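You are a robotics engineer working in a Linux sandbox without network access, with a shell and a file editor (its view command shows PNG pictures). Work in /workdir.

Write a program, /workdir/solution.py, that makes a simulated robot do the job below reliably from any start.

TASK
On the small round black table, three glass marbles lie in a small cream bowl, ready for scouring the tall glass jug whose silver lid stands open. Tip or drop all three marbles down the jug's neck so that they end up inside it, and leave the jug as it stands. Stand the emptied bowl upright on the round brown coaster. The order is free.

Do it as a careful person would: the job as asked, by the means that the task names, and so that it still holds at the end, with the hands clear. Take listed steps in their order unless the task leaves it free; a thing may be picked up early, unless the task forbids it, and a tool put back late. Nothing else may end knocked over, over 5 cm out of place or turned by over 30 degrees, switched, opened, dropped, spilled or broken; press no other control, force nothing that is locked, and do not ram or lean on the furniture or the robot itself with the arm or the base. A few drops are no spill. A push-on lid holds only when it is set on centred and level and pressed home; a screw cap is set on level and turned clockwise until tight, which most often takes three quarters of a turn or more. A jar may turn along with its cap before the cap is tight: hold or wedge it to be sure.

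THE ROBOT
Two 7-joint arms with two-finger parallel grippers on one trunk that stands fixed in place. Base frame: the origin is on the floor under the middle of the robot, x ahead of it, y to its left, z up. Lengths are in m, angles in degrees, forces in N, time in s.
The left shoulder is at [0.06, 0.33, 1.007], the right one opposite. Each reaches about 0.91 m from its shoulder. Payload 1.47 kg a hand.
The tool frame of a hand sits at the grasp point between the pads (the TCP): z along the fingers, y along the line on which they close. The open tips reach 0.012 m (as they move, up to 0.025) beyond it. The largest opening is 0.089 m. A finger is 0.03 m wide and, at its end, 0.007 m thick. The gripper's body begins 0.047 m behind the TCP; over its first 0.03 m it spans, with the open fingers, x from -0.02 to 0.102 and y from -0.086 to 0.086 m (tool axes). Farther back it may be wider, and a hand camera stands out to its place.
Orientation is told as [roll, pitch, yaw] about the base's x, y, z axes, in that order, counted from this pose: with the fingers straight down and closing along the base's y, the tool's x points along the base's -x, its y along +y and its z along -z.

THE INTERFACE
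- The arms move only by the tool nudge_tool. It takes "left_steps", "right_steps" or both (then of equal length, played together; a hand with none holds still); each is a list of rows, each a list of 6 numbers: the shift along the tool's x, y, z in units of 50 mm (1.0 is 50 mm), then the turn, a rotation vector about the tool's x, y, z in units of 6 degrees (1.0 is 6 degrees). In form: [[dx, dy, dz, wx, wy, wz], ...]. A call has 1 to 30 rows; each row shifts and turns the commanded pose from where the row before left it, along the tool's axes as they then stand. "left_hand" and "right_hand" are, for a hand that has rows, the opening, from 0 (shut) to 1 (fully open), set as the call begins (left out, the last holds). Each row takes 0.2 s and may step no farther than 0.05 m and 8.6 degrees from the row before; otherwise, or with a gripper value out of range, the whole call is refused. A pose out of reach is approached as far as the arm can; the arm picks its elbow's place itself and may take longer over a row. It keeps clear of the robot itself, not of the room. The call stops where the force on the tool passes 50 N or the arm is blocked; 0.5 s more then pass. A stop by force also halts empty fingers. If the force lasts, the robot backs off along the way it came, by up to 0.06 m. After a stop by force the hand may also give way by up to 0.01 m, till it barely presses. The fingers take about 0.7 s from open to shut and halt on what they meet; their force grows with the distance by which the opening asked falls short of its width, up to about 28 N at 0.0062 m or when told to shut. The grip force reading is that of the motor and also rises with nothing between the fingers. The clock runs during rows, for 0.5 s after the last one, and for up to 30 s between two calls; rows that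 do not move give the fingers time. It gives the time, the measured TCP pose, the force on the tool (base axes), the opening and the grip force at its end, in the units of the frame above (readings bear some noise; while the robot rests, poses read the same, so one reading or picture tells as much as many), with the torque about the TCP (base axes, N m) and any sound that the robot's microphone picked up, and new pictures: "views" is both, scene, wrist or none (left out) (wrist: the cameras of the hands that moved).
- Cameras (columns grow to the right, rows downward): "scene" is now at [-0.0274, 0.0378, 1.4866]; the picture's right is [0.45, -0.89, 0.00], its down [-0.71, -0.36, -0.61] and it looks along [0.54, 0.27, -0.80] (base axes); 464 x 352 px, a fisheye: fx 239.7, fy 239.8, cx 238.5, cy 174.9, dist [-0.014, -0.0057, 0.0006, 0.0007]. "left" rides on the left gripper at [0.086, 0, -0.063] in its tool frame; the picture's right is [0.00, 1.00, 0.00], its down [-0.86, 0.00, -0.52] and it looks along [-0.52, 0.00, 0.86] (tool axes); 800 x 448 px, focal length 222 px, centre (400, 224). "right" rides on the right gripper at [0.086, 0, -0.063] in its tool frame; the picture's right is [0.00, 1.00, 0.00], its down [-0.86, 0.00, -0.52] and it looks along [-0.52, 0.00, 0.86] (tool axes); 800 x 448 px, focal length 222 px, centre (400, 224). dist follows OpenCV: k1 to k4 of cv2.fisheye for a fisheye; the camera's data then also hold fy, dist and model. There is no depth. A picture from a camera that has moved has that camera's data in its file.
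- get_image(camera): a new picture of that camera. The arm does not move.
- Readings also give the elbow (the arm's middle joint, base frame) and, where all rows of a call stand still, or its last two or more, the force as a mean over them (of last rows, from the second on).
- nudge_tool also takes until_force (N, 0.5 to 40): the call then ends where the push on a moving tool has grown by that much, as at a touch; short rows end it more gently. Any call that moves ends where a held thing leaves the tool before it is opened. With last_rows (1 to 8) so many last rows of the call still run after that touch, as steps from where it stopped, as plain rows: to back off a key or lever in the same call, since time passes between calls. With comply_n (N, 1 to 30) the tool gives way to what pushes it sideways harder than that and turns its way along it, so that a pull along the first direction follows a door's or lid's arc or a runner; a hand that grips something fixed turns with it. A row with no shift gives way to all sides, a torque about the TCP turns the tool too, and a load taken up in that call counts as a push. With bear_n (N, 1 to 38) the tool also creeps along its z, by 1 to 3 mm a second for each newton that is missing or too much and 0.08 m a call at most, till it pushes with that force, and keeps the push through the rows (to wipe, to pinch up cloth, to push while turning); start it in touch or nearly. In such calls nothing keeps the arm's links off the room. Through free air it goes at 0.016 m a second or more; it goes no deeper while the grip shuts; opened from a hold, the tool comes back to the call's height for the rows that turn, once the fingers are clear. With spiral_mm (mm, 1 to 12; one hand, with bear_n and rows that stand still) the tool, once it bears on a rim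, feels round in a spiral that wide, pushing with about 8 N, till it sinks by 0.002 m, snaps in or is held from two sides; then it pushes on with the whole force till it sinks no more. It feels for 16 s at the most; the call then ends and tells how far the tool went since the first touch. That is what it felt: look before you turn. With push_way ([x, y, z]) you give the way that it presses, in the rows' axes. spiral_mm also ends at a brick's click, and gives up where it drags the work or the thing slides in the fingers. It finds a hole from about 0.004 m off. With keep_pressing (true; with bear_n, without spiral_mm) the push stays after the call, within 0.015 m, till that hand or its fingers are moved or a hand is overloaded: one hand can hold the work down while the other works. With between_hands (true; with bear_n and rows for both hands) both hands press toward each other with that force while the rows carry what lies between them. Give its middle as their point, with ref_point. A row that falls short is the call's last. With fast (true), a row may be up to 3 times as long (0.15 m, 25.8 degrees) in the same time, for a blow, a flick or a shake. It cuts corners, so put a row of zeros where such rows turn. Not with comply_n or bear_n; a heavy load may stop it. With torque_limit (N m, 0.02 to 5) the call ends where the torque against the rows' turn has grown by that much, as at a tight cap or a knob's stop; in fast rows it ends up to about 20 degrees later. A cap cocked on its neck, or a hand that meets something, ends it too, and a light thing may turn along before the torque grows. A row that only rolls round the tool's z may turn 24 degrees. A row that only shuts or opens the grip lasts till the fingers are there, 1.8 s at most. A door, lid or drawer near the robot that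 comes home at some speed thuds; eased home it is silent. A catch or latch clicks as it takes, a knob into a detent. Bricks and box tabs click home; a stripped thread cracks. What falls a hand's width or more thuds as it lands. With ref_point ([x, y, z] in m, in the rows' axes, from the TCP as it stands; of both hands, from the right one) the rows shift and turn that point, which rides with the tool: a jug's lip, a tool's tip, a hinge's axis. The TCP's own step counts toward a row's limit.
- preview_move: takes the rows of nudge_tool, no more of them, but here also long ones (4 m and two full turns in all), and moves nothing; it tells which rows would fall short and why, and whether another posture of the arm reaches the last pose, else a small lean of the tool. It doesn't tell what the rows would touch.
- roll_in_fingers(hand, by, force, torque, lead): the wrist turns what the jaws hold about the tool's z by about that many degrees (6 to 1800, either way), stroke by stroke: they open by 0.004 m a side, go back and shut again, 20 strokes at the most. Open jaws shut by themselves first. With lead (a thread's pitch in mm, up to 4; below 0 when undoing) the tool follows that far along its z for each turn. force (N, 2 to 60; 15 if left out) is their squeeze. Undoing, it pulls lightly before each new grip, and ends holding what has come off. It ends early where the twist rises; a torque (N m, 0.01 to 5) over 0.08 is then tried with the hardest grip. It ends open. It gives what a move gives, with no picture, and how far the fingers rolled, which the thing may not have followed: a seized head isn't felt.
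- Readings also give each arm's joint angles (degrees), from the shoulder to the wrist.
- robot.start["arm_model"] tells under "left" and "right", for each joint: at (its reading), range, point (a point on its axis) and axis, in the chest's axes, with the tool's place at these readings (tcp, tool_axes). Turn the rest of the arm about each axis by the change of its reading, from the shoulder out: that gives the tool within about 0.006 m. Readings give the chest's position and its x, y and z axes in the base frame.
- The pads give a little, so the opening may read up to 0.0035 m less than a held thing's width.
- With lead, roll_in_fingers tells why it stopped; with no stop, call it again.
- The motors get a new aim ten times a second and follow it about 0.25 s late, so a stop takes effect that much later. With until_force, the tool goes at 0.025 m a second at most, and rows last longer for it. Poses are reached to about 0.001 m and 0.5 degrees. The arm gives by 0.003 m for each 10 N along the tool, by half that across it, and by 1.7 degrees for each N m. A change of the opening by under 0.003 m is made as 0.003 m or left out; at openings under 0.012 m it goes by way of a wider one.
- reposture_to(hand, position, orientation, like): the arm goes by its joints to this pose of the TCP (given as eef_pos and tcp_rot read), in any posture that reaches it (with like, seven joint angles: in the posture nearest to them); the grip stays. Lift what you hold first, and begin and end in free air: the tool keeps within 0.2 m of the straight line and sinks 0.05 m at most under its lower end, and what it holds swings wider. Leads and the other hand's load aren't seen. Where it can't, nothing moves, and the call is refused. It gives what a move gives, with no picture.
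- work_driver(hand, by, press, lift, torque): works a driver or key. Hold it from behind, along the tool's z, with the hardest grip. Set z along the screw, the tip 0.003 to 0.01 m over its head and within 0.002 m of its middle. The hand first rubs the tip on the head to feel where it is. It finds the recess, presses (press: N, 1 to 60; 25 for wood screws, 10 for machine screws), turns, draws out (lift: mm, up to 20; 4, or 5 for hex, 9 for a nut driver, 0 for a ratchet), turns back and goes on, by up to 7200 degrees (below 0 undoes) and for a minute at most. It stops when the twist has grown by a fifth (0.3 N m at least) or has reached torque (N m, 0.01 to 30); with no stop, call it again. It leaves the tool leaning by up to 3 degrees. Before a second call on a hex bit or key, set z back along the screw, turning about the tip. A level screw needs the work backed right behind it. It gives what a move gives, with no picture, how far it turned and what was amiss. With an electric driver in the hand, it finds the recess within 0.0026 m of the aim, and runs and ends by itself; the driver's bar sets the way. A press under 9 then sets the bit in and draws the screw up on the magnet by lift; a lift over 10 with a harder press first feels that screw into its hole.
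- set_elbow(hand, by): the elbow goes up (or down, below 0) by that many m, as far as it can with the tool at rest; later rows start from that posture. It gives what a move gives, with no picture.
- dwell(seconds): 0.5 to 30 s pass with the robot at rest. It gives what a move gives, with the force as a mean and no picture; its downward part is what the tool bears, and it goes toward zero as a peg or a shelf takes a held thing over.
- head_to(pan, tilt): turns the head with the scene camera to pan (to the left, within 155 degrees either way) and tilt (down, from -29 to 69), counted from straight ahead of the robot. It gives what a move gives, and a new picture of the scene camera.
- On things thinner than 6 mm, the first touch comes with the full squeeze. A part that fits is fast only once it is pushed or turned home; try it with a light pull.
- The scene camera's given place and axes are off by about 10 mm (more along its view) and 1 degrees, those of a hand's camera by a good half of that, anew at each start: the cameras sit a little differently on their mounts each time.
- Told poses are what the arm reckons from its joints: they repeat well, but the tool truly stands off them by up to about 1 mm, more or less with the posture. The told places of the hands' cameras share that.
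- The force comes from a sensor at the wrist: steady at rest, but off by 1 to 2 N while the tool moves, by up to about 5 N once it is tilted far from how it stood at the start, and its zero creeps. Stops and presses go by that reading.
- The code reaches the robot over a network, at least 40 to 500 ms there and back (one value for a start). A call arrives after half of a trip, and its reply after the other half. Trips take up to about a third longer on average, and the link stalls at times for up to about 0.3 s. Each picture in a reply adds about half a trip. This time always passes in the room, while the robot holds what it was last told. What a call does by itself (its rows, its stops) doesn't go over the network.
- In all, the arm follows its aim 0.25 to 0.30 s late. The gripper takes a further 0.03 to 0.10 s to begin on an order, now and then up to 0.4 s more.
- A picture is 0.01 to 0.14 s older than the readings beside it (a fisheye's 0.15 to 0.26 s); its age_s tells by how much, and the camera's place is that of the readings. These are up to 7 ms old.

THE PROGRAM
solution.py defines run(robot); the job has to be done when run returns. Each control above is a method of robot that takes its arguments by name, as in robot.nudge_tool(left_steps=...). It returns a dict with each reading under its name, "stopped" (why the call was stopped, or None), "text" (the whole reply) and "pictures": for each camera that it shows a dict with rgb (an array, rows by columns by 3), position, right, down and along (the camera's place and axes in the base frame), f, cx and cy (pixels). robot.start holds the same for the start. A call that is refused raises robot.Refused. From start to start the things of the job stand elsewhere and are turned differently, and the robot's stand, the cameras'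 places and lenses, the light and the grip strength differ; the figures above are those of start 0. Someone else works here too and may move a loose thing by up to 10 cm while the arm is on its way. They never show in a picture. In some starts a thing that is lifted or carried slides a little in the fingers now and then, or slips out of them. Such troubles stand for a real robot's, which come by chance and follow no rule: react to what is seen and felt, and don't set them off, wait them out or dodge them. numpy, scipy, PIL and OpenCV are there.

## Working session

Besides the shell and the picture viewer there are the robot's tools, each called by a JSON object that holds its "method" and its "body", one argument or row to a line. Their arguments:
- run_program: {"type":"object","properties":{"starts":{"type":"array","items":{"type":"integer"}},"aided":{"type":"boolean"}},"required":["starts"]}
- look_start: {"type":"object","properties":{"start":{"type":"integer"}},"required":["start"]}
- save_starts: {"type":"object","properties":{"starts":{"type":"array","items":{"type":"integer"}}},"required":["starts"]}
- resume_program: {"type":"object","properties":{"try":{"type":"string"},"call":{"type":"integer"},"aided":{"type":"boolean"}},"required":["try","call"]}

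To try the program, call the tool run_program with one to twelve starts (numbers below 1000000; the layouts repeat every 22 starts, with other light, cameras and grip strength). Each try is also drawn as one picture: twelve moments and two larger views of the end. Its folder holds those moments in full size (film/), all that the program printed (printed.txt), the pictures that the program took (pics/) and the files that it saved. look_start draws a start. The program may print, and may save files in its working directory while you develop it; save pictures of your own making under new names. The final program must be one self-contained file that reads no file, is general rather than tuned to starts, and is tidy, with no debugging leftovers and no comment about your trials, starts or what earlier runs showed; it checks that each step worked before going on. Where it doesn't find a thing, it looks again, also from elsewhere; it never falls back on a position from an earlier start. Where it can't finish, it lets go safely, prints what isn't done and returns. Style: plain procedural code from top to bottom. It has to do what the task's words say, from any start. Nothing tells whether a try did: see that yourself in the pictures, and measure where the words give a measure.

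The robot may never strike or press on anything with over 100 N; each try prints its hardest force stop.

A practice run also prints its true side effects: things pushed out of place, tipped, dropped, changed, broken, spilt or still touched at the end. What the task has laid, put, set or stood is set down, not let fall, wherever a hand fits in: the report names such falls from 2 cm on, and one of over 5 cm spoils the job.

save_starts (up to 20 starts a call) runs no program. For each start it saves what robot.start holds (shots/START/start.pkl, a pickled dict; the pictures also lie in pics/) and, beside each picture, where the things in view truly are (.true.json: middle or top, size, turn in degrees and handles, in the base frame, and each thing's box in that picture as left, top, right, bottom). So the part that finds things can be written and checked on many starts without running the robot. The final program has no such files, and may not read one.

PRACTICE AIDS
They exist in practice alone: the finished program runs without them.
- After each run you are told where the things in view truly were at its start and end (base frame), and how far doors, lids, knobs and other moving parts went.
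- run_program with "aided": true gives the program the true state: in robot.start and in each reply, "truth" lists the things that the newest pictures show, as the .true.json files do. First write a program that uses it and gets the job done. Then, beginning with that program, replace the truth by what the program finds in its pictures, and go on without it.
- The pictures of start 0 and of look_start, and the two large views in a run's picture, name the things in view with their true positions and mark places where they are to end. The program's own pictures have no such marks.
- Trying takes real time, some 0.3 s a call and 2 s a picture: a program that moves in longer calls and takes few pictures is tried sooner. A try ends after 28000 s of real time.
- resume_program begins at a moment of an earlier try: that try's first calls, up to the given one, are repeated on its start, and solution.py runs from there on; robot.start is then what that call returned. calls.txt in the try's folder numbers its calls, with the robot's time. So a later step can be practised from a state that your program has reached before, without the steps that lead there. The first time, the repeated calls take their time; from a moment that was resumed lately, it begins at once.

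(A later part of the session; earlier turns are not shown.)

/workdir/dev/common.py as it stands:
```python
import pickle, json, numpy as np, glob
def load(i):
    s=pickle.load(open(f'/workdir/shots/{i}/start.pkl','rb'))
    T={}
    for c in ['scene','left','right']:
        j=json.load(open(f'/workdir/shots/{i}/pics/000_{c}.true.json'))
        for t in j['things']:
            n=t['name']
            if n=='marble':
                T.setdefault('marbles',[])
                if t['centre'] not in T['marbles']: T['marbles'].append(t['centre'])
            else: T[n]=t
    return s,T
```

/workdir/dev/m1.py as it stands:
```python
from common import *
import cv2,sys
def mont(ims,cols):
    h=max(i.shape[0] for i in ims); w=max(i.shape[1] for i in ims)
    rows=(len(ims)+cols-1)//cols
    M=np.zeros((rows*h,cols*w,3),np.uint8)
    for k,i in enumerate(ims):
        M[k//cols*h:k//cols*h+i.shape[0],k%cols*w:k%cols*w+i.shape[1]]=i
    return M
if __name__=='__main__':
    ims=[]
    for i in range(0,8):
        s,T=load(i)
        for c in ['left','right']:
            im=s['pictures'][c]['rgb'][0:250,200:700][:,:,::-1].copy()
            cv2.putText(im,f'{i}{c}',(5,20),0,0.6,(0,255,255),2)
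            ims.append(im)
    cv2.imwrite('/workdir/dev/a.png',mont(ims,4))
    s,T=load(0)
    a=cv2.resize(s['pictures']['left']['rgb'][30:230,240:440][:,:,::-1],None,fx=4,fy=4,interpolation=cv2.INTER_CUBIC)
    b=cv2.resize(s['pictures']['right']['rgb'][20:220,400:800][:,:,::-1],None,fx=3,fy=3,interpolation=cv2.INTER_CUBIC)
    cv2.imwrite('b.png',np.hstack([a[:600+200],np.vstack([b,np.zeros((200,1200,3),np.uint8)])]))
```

View /workdir/dev/a.png

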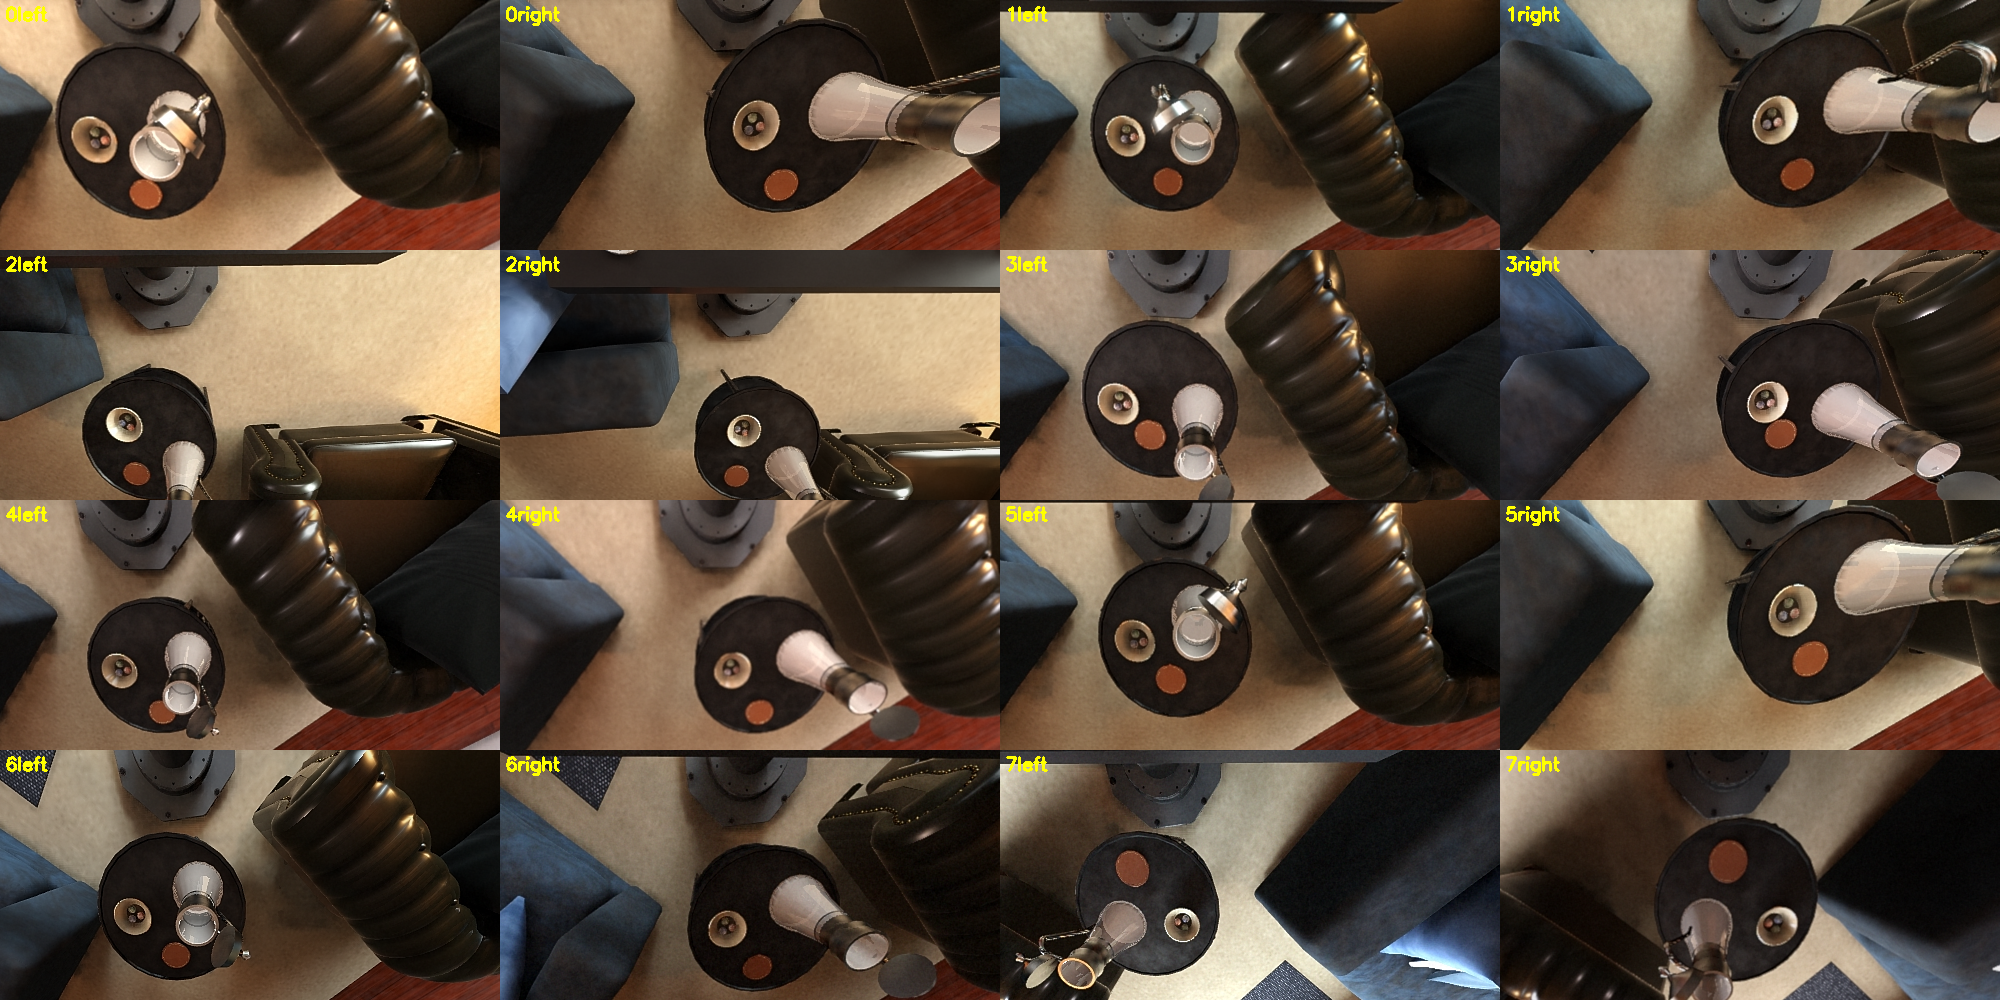

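View /workdir/dev/b.png

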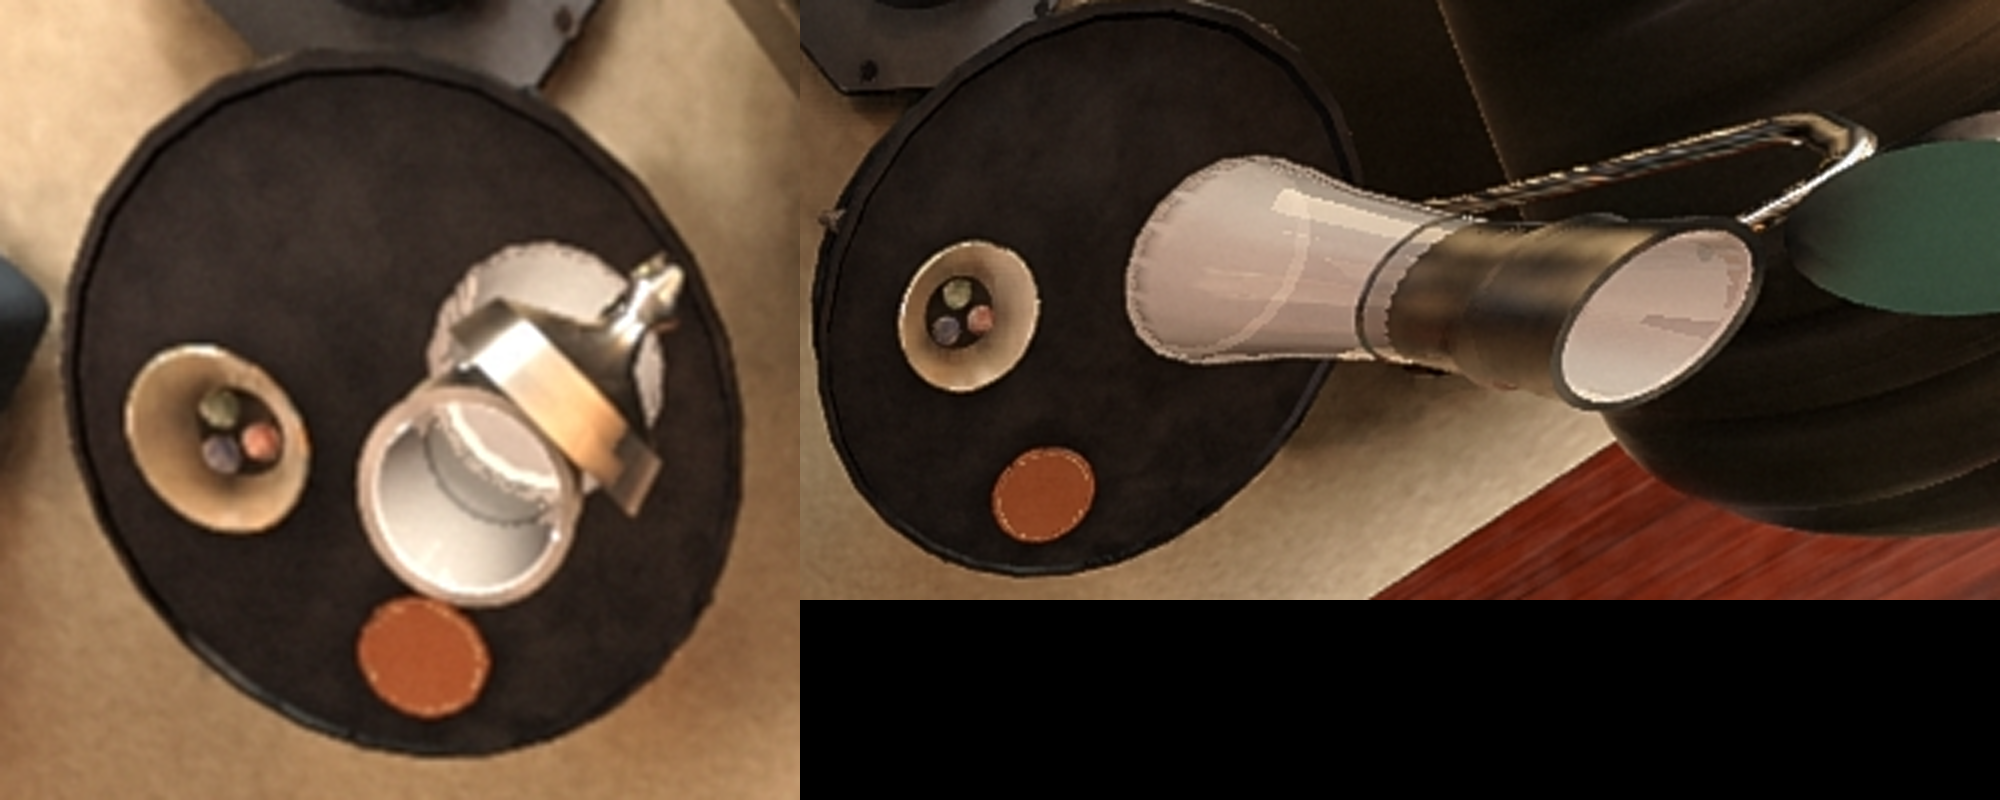

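```bash
cd /workdir; cat > dev/base.py <<'E'
import numpy as np, cv2, pickle
from scipy.spatial.transform import Rotation as Rot
DOWN=np.diag([-1.,1.,-1.])
S={}
def rot(axis,deg):
    a=np.array(axis,float); return Rot.from_rotvec(a/np.linalg.norm(a)*np.radians(deg)).as_matrix()
def pose(h,r=None):
    r=r or S['r']
    return np.array(r[h+'_eef_pos'],float), Rot.from_euler('xyz',r[h+'_tcp_rot'],degrees=True).as_matrix()@DOWN
def rows_for(p,R,way):
    rows=[]
    for q,Q in way:
        rows.append(list(R.T@(q-p)/0.05)+list(np.degrees(Rot.from_matrix(R.T@Q).as_rotvec())/6))
        p,R=q,Q
    return [[float(x) for x in r] for r in rows]
def line(p,R,q,Q,step=0.045,turn=8):
    w=Rot.from_matrix(R.T@Q).as_rotvec()
    n=int(max(1,np.ceil(np.linalg.norm(q-p)/step),np.ceil(np.degrees(np.linalg.norm(w))/turn)))
    return [(p+(q-p)*k/n,R@Rot.from_rotvec(w*k/n).as_matrix()) for k in range(1,n+1)]
def play(robot,h,way,grip=None,views='none',**kw):
    p,R=pose(h)
    rows=rows_for(p,R,way)
    for i in range(0,len(rows),30):
        a={h+'_steps':rows[i:i+30]}
        if grip is not None: a[h+'_hand']=grip
        if i+30>=len(rows) and views!='none': a['views']=views
        S['r']=robot.nudge_tool(**a,**kw)
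        if S['r']['stopped']:
            print('stopped',S['r']['stopped']);break
    return S['r']
def move(robot,h,q,Q,step=0.045,turn=8,**kw):
    p,R=pose(h)
    q=np.array(q,float)
    r=play(robot,h,line(p,R,q,Q,step,turn),**kw)
    p,R=pose(h)
    print('move',h,np.round(q,4),'err',np.round((p-q)*1000,1),np.round(np.degrees(Rot.from_matrix(R@Q.T).as_rotvec()),1),'F',r[h+'_contact_force'],'w',r[h+'_gripper_width'],'q',r[h+'_joint angles'],'t',r['clock'])
    return r
CAM_P=np.array([0.086,0,-0.063]); CAM_A=np.array([-0.5178,0,0.8555])
def truth(r):
    T={'marbles':[]}
    for t in r['truth']:
        if t['name']=='marble': T['marbles'].append(t['centre'])
        else: T[t['name']]=t
    return T
SH=[]
def keep(r,h,tag=''):
    SH.append(dict(tag=tag,hand=h,pic=r['pictures'][h],pose=pose(h,r),truth=r.get('truth'),width=r[h+'_gripper_width'],clock=r['clock']))
    pickle.dump(SH,open('shots.pkl','wb'))
E
cat dev/base.py > solution.py; cat >> solution.py <<'E'
def run(robot):
    S['r']=robot.start
    print(type(robot.start['truth']), robot.start['truth'])
    T=truth(robot.start)
    b=np.array(T['small cream bowl']['centre']); j=np.array(T['claret jug']['centre']); y=np.radians(T['claret jug']['yaw'])
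    ax=j-0.0135*np.array([np.cos(y),np.sin(y),0]); ax[2]=0.855
    h='right'
    def look(target,R,d,tag,**kw):
        cam=target-R@CAM_A*d
        r=move(robot,h,cam-R@CAM_P,R,views='wrist',**kw); keep(r,h,tag); return r
    move(robot,'left',[0.3,0.45,1.15],DOWN)
    p,R=pose(h)
    for g in [0.0,0.25,0.5,1.0]:
        r=play(robot,h,[(p,R)]*5,grip=g,views='wrist'); keep(r,h,'grip%g'%g)
    print(r['text'])
    look(ax,DOWN,0.30,'mouth1')
    look(ax,rot([0,1,0],31)@DOWN,0.22,'mouthtop')
    look(ax,rot([0,0,1],60)@DOWN,0.22,'mouth2')
    move(robot,h,[0.42,-0.2,1.0],rot([0,0,1],60)@DOWN)
    look(ax+[0,0,-0.03],rot([0,0,1],60)@rot([0,1,0],-45)@DOWN,0.25,'side')
    look(ax+[0,0,-0.15],rot([0,0,1],60)@rot([0,1,0],-45)@DOWN,0.28,'side2')
    look(b,rot([0,0,1],60)@rot([0,1,0],-30)@DOWN,0.22,'bowlside')
    look(b,rot([0,0,1],60)@DOWN,0.2,'bowl1')
    look(b,rot([0,0,1],60)@DOWN,0.15,'bowl2')
    look(b,rot([0,0,1],60)@rot([0,1,0],-45)@DOWN,0.2,'bowlside2')
    move(robot,h,[0.42,-0.15,0.8],DOWN)
E
```

```text
(no output)
```

{"method": "run_program", "body": {
  "starts": [0],
  "aided": true
}}

```text
start 0: the program ran to its end; ended at 33 s after 16 calls; force stops 0; side effects: none; picture: runs/003_start0/film.png
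truly, at the start (base frame, m): marble middle [0.438, -0.032, 0.57], turned -43.0 degrees; claret jug middle [0.386, 0.177, 0.705], turned 135.0 degrees; marble middle [0.431, -0.006, 0.57], turned -43.0 degrees; marble middle [0.412, -0.026, 0.57], turned -43.0 degrees; small cream bowl middle [0.427, -0.021, 0.576], turned -43.0 degrees; leather coaster middle [0.578, 0.071, 0.558], turned 52.0 degrees; claret jug lid middle [0.36, 0.203, 0.891], turned to 100.0 degrees (shut 0.0, open 100.0)
truly, at the end (base frame, m): marble middle [0.438, -0.032, 0.57], turned -43.0 degrees; claret jug middle [0.386, 0.177, 0.705], turned 135.0 degrees; marble middle [0.431, -0.006, 0.57], turned -43.0 degrees; marble middle [0.412, -0.026, 0.57], turned -43.0 degrees; small cream bowl middle [0.427, -0.021, 0.576], turned -43.0 degrees; leather coaster middle [0.578, 0.071, 0.558], turned 52.0 degrees; claret jug lid middle [0.36, 0.203, 0.891], turned to 100.0 degrees (shut 0.0, open 100.0); round drinks table middle [0.453, 0.08, 0.277], turned -43.0 degrees
truly, parts that move: claret jug lid turns from 0 (shut) to 100 (open) degrees: 100 at the start, 100 to 100 on the way, 100 at the end
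]
left_mean force: [-0.02, -0.07, 0.07]
left_ft_torque: [0.02, 0.0, 0.0]
left_gripper_width: 0.0889
left_grasp_force: 0.0
left_joint angles: [45.0, -54.6, -33.0, 116.5, -28.4, 110.7, -166.5]
left_elbow: [-0.0713, 0.501, 1.2129]
right_eef_pos: [0.4374, -0.1507, 1.0691]
right_tcp_rot: [0.0, 0.0, 0.0]
right_contact_force: [-0.1, -0.1, 0.2]
right_mean force: [-0.05, -0.08, 0.19]
right_ft_torque: [0.02, -0.01, 0.0]
right_gripper_width: 0.0889
right_grasp_force: 0.2
right_joint angles: [81.3, -18.9, -47.4, 112.4, -14.0, 80.9, -142.3]
right_elbow: [0.0889, -0.396, 1.296]
right joints allow a turn about the tool's z of: [330.0, -70.0]
chest position: [0.0, -0.0001, 1.0069]
chest axes: [[1.0, 0.0, 0.0], [0.0, 1.0, 0.0], [0.0, 0.0, 1.0]]
head pan, tilt: [26.9, 52.7]
move right [0.3262 0.1675 1.0486] err [ 0.8  0.9 -0.4] [-0.1  0.  -0.1] F [-0.1, -0.2, 0.3] w 0.0889 q [89.6, 20.8, -35.5, 80.6, 11.9, 82.4, -125.6] t 13.2
move right [0.4361 0.1675 0.9767] err [-19.   -0.3  11. ] [ 0.2 -4.9  0.3] F [0.5, -0.4, 0.0] w 0.0889 q [50.4, 60.0, -21.1, 23.4, 37.6, 116.6, -132.4] t 15.2
move right [0.3816 0.1433 0.9802] err [ 0.7 -0.5  0.1] [-0.2  0.1 -0.2] F [0.0, 0.0, 0.6] w 0.0889 q [27.4, 23.0, 35.0, 89.0, -13.6, 72.4, -175.3] t 17.9
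move right [ 0.42 -0.2   1.  ] err [-0.1  0.2 -0.7] [ 0.2 -0.1 -0.1] F [-0.1, 0.2, 0.5] w 0.0889 q [-69.9, 62.5, 119.6, 125.2, -50.8, 95.1, -175.3] t 20.2
move right [0.3268 0.0485 0.901 ] err [-1.2  0.3 -0.2] [-0.1  0.1 -0.2] F [-0.9, 0.3, -0.4] w 0.0889 q [-49.6, 66.1, 97.1, 151.1, -113.5, 43.5, -116.2] t 22.2
move right [0.3123 0.0232 0.7881] err [-0.4 -0.1 -0.2] [0.2 0.1 0.5] F [-0.6, 0.2, 0.0] w 0.0889 q [-46.9, 72.7, 75.2, 153.5, -142.2, 43.0, -106.8] t 23.6
move right [ 0.3836 -0.0962  0.6705] err [ 0.3 -0.9  0.1] [ 0.  -0.3 -0.4] F [-0.2, -0.2, -0.1] w 0.0889 q [-49.5, 66.2, 54.4, 141.3, -135.7, 26.7, -124.1] t 25.3
move right [ 0.4182 -0.0362  0.6841] err [-0.6  0.8  0.4] [-0.   0.6  0.3] F [0.1, 0.0, 0.1] w 0.0889 q [-20.7, 58.8, 59.3, 121.8, -73.4, 49.9, -154.3] t 26.8
move right [ 0.4312 -0.0138  0.6413] err [ 1.6 -0.7 -0.7] [-0.2  0.  -0.1] F [0.2, 0.2, 0.4] w 0.0889 q [-13.2, 65.0, 53.4, 113.9, -77.0, 48.5, -152.6] t 27.9
move right [ 0.3826 -0.098   0.64  ] err [-1.3  0.6  0.3] [-0.1 -0.2 -0.2] F [-0.9, 0.2, -0.2] w 0.0889 q [-58.5, 82.5, 48.2, 137.2, -168.8, 22.6, -113.9] t 29.9
move right [ 0.42 -0.15  0.8 ] err [-0.1 -0.8 -0.1] [0.2 0.1 0.2] F [-0.3, 0.1, -0.2] w 0.0889 q [-57.7, 48.9, 85.2, 137.6, -61.9, 58.0, -110.3] t 32.7
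```

```bash
cd /workdir; ls runs/003_start0 runs/003_start0/pics | head -60; head -c 1500 runs/003_start0/printed.txt | tail -c 700; cat runs/003_start0/calls.txt | cut -c1-150| head -5; cd dev; cat > v.py <<'E'
import pickle,sys,cv2,numpy as np
from m1 import mont
SH=pickle.load(open(sys.argv[1]+'/shots.pkl','rb'))
idx=[int(x) for x in sys.argv[3:]] or range(len(SH))
ims=[]
for i in idx:
    s=SH[i]
    im=s['pic']['rgb'][:,:,::-1].copy(); cv2.putText(im,f"{i} {s['tag']}",(5,20),0,0.6,(0,255,255),2); ims.append(im)
cv2.imwrite('a.png',mont(ims,int(sys.argv[2])))
E
python3 v.py ../runs/003_start0 2 0 1 4 5 6 7; cp a.png b.png;  python3 v.py ../runs/003_start0 2 8 9 10 11 12
```

```text
runs/003_start0:
calls.txt
film
film.png
pics
printed.txt
shots.pkl
solution.py

runs/003_start0/pics:
000_left.json
000_left.png
000_right.json
000_right.png
000_scene.json
000_scene.png
002_right.json
002_right.png
003_right.json
003_right.png
005_right.json
005_right.png
006_right.json
006_right.png
007_right.json
007_right.png
009_right.json
009_right.png
010_right.json
010_right.png
013_right.json
013_right.png
014_right.json
014_right.png
015_right.json
015_right.png
017_right.json
017_right.png
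018_right.json
018_right.png
019_right.json
019_right.png
yaw': 52.0, 'tilt': 0, 'foot_top_z': [0.555, 0.561]}, {'name': 'claret jug lid', 'centre': [0.36, 0.203, 0.891], 'handles': [[0.34, 0.223, 0.886]], 'moves': 'turns', 'axis': [-0.71, -0.71, 0.0], 'pivot': [0.372, 0.192, 0.859], 'now': 100.0, 'shut_open': [0.0, 100.0]}]
move left [0.3  0.45 1.15] err [ 0.1 -0.7  0.7] [ 0.   0.  -0.1] F [-0.1, -0.1, -0.1] w 0.0889 q [45.0, -54.6, -33.0, 116.5, -28.4, 110.7, -166.5] t 2.7
clock: 10.9
left_eef_pos: [0.3001, 0.4494, 1.1507]
left_tcp_rot: [0.0, 0.0, 0.0]
left_contact_force: [0.0, -0.2, 0.0]
left_mean force: [-0.02, -0.07, 0.07]
left_ft_torque: [0.02, 0.0, 0.0]
left_gripper_width: 0.0889
left_grasp_force: 0.0
left_joint angles: [45.0, -54.6, -33.0, 1 2.7 s nudge_tool
2 4.9 s nudge_tool
3 6.8 s nudge_tool
4 8.7 s nudge_tool
5 10.9 s nudge_tool
```

View /workdir/dev/b.png

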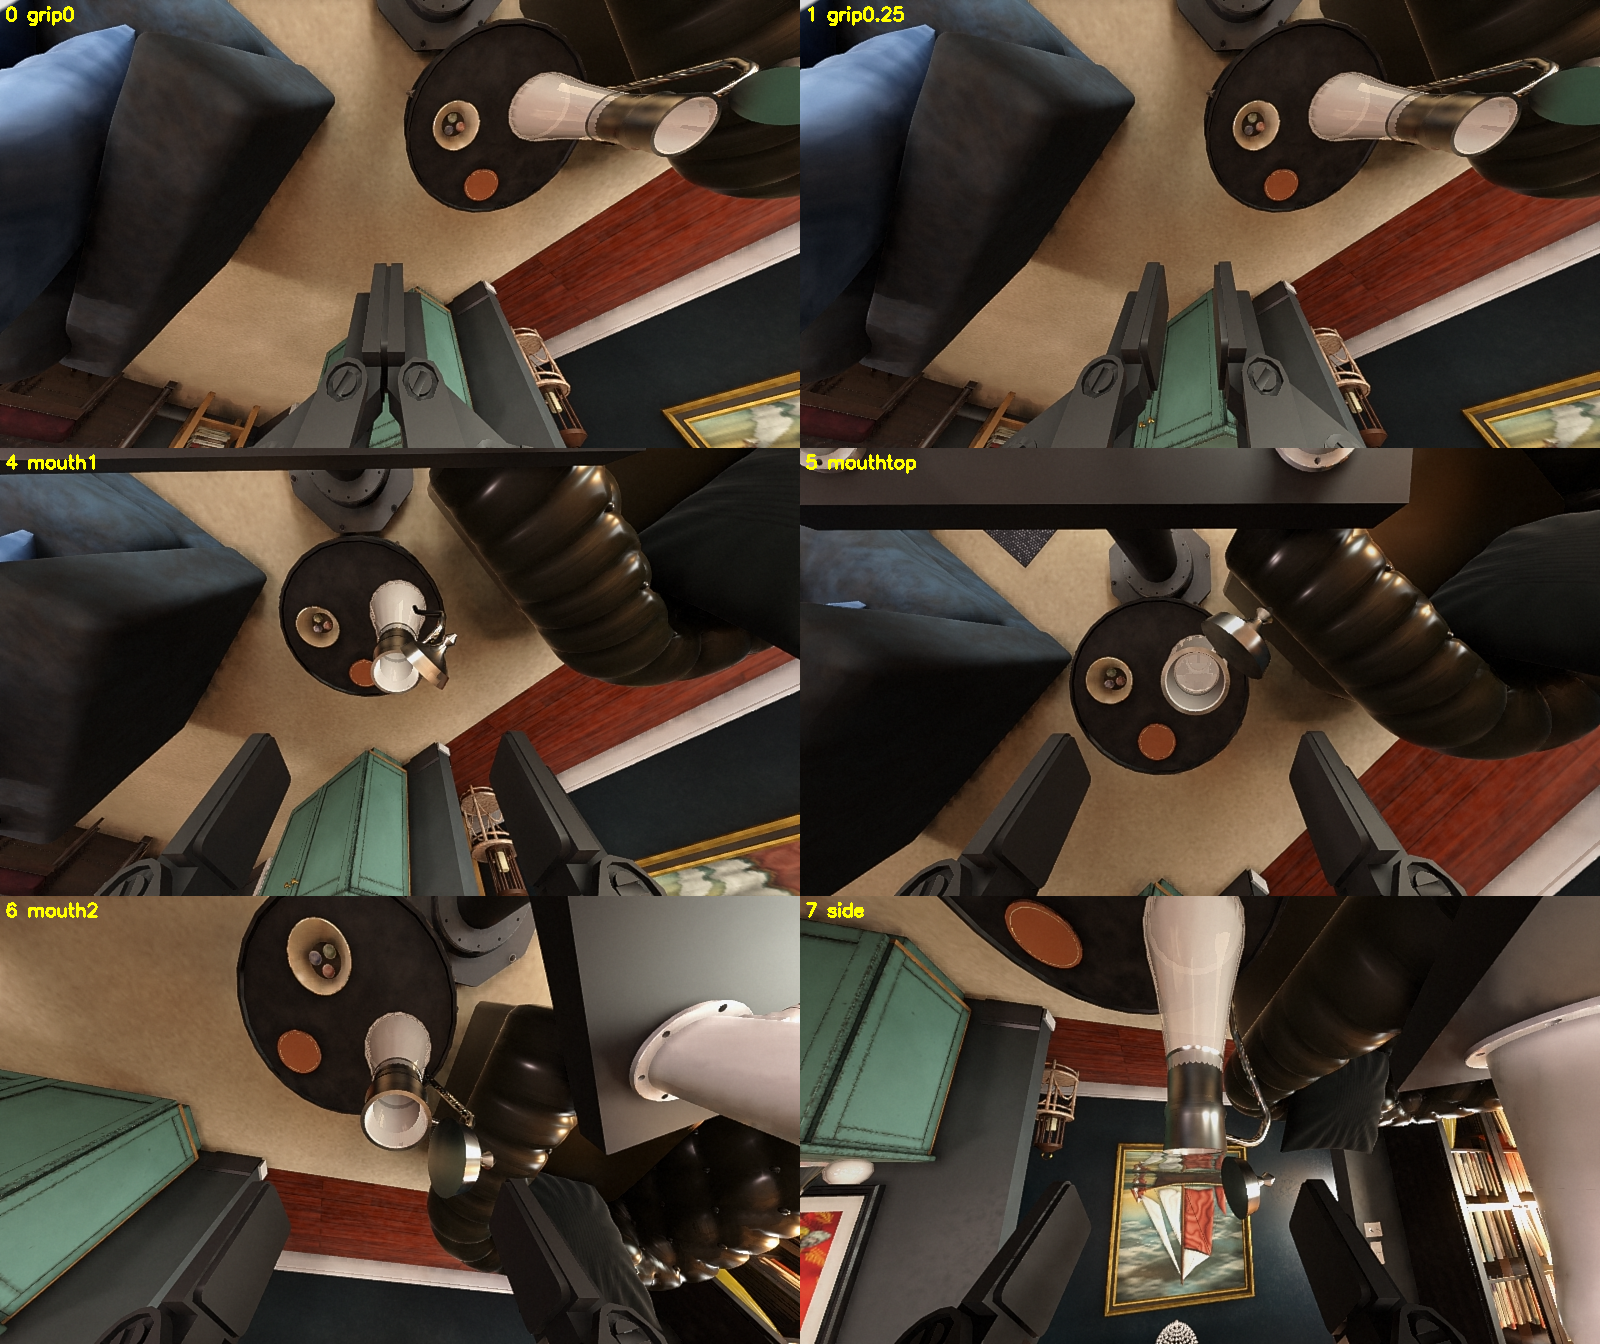

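View /workdir/dev/a.png

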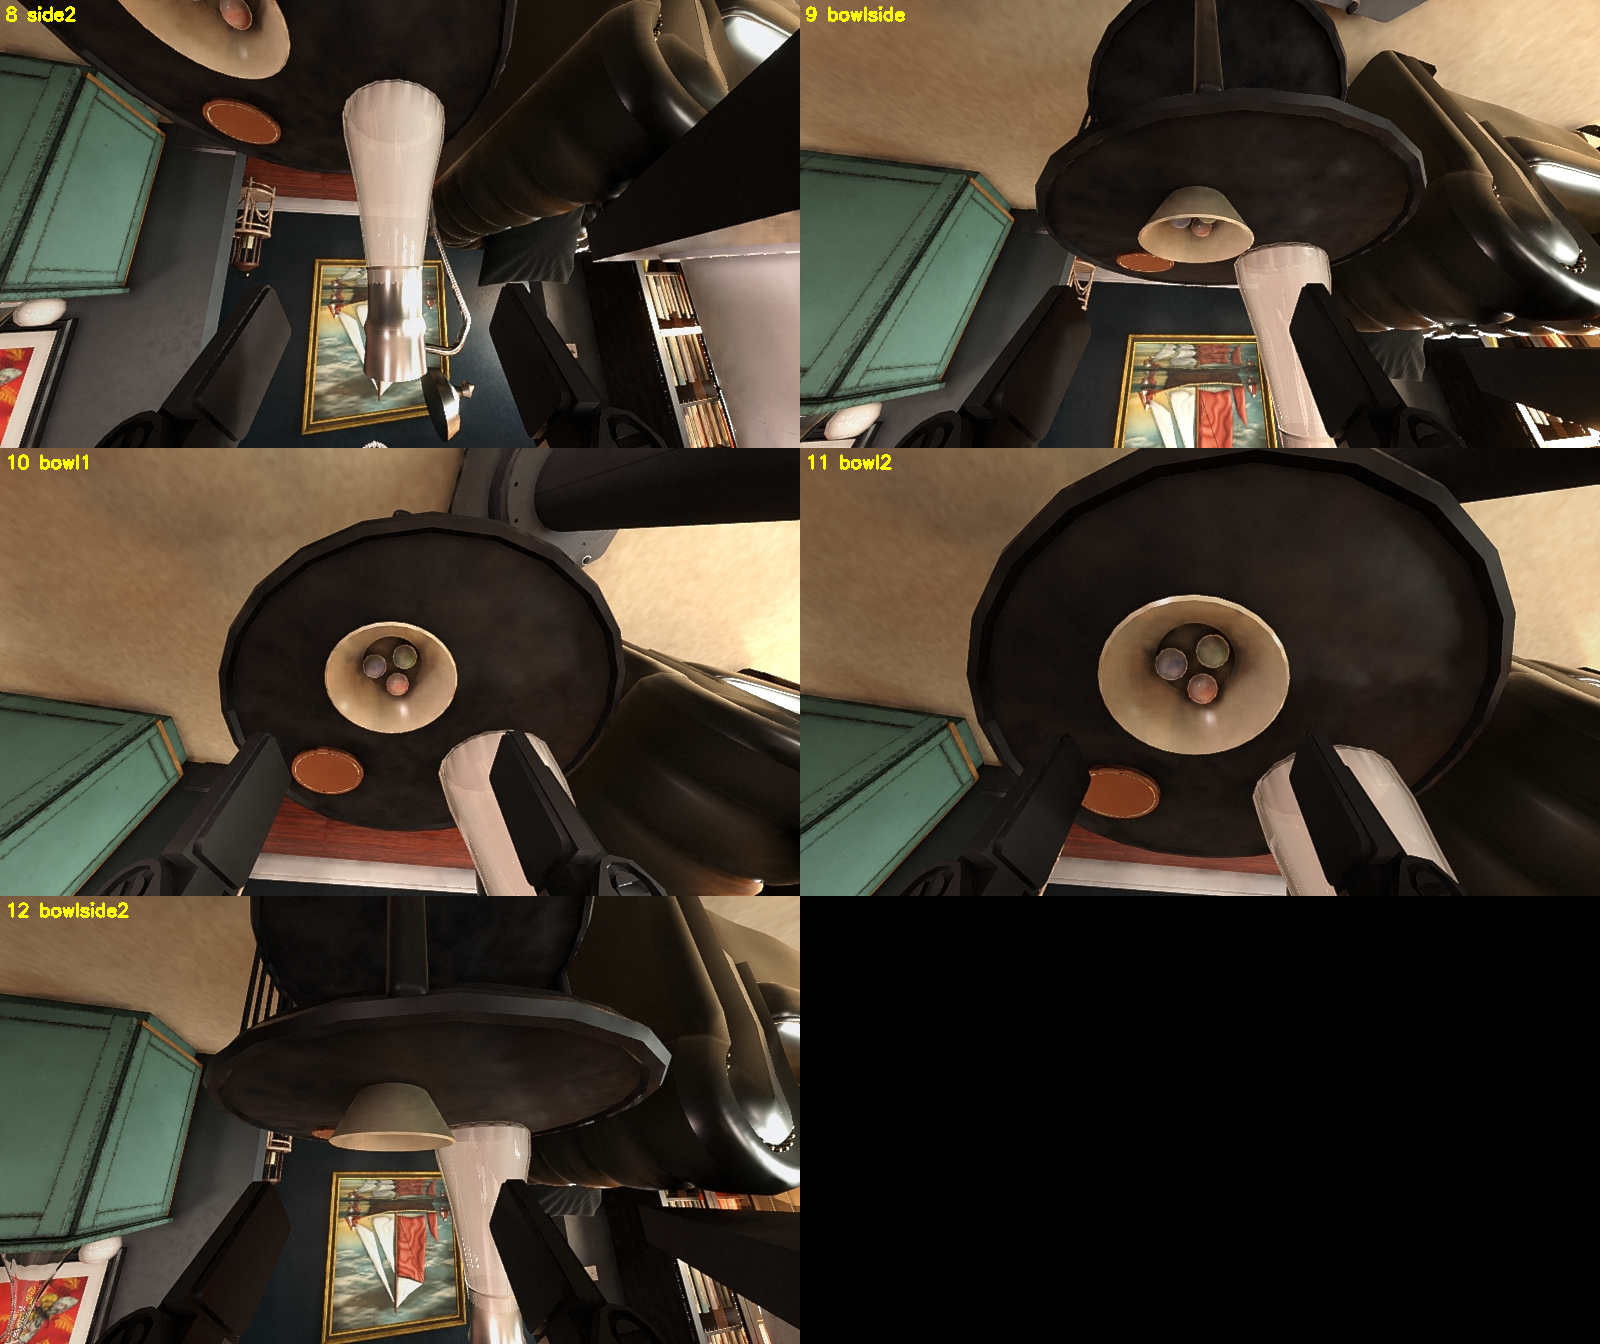

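```bash
cd /workdir/dev; cat > geo.py <<'E'
import pickle,cv2,numpy as np
from m1 import mont
from scipy.optimize import least_squares
from scipy.spatial.transform import Rotation as Rot
from scipy.ndimage import map_coordinates, gaussian_filter
SH=pickle.load(open('../runs/003_start0/shots.pkl','rb'))
def cam(pic,x):
    A=np.array([pic['right'],pic['down'],pic['along']]).T
    return pic['position']+A@x[:3], A@Rot.from_rotvec(x[3:6]).as_matrix()
def proj(pic,x,P):
    c,A=cam(pic,x); q=(P-c)@A
    return q[...,:2]/q[...,2:]*pic['f']+[pic['cx']-.5,pic['cy']-.5]
def circ(c,r,n=72):
    t=np.arange(n)*2*np.pi/n
    return np.array(c)+r*np.stack([np.cos(t),np.sin(t),0*t],1)
def edges(pic,x,c,r,w,sign,n=72):
    g=gaussian_filter(pic['rgb'].astype(float).mean(2),0.6)
    uv=proj(pic,x,circ(c,r,n)); t=np.roll(uv,-1,0)-np.roll(uv,1,0); nn=np.stack([t[:,1],-t[:,0]],1); nn/=np.linalg.norm(nn,axis=1)[:,None]
    nn*=np.sign(((uv-uv.mean(0))*nn).sum(1))[:,None]
    s=np.arange(-w,w+.01,.25)
    pts=uv[:,None]+nn[:,None]*s[:,None]
    v=map_coordinates(g,[pts[...,1],pts[...,0]],order=1)
    d=np.gradient(v,axis=1)*sign
    k=d.argmax(1)
    return pts[np.arange(n),k],nn,d.max(1)
if __name__=='__main__':
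    B=[0.427,-0.021,0.597]; C=[0.578,0.071,0.561]; J=[0.396,0.168,0.855]
    x=np.zeros(6); th=np.array([*B,.05,*C,.044,*J,.027])
    obs=[(i,0) for i in (0,4,5,6,10,11)]+[(i,1) for i in (0,5,6,7,8,10)]+[(i,2) for i in (0,4,6)]
    for w in (10,6,3,2):
        E=[(i,o,edges(SH[i]['pic'],x,th[4*o:4*o+3],th[4*o+3],w,-1)) for i,o in obs]
        def res(z):
            out=[]
            for i,o,(p,n,d) in E:
                uv=proj(SH[i]['pic'],z[:6],circ(z[6+4*o:9+4*o],z[9+4*o]))
                out.append(((uv-p)*n).sum(1))
            return np.concatenate(out+[z[:3]/0.005*.3,z[3:6]/0.01*.3])
        r=least_squares(res,np.r_[x,th],loss='cauchy',f_scale=.5,x_scale=0.001)
        x,th=r.x[:6],r.x[6:]
        print(np.round(x[:3]*1000,1),np.degrees(x[3:]).round(2),th.round(4),np.median(abs(r.fun)))
    np.save('x0.npy',x)
    ims=[]
    for i,c,half in [(9,B,.07),(12,B,.07),(11,B,.07),(7,J,.13),(8,J,.13),(6,J,.12),(5,J,.12),(8,[.396,.168,.62],.13)]:
        pic=SH[i]['pic']; u=proj(pic,x,np.array(c)); cc,A=cam(pic,x); hp=half/((np.array(c)-cc)@A[:,2])*222
        k=250/hp
        M=np.array([[k,0,250-k*u[0]],[0,k,250-k*u[1]]])
        im=cv2.warpAffine(pic['rgb'][:,:,::-1],M,(500,500),flags=cv2.INTER_CUBIC)
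        def dr(P,col):
            for p in (proj(pic,x,P)-u)*k+250: cv2.circle(im,tuple(np.round(p).astype(int)),1,col,-1)
        dr(circ(th[:3],th[3]),(0,255,0)); dr(circ([*th[:2],.555],.03),(0,255,255))
        dr(circ(th[8:11],th[11]),(0,255,0)); dr(circ([*th[8:10],.855],.034),(0,0,255)); dr(circ([*th[8:10],.57],.066),(0,0,255))
        ims.append(im)
    cv2.imwrite('a.png',mont(ims,4))
E
python3 geo.py
```

```text
[ 3.9 -0.6 15.3] [0.2  0.05 0.5 ] [ 0.4274 -0.0208  0.5947  0.0498  0.5774  0.0715  0.5604  0.0429  0.3964
  0.1678  0.8575  0.0286] 0.3747572065191778
[ 4.4 -1.2 15.4] [ 0.15 -0.03  0.51] [ 0.4273 -0.0212  0.5943  0.0501  0.5775  0.0711  0.5601  0.044   0.3962
  0.1681  0.8565  0.029 ] 0.16256045019389026
[ 4.5 -1.2 15.4] [ 0.16 -0.04  0.52] [ 0.4273 -0.0212  0.5943  0.0501  0.5775  0.071   0.56    0.044   0.3962
  0.1681  0.8565  0.029 ] 0.2352297574890983
[ 4.3 -1.2 15.3] [ 0.16 -0.03  0.52] [ 0.4273 -0.0212  0.5944  0.0501  0.5776  0.071   0.56    0.044   0.3962
  0.168   0.8566  0.029 ] 0.23465473153977995
```

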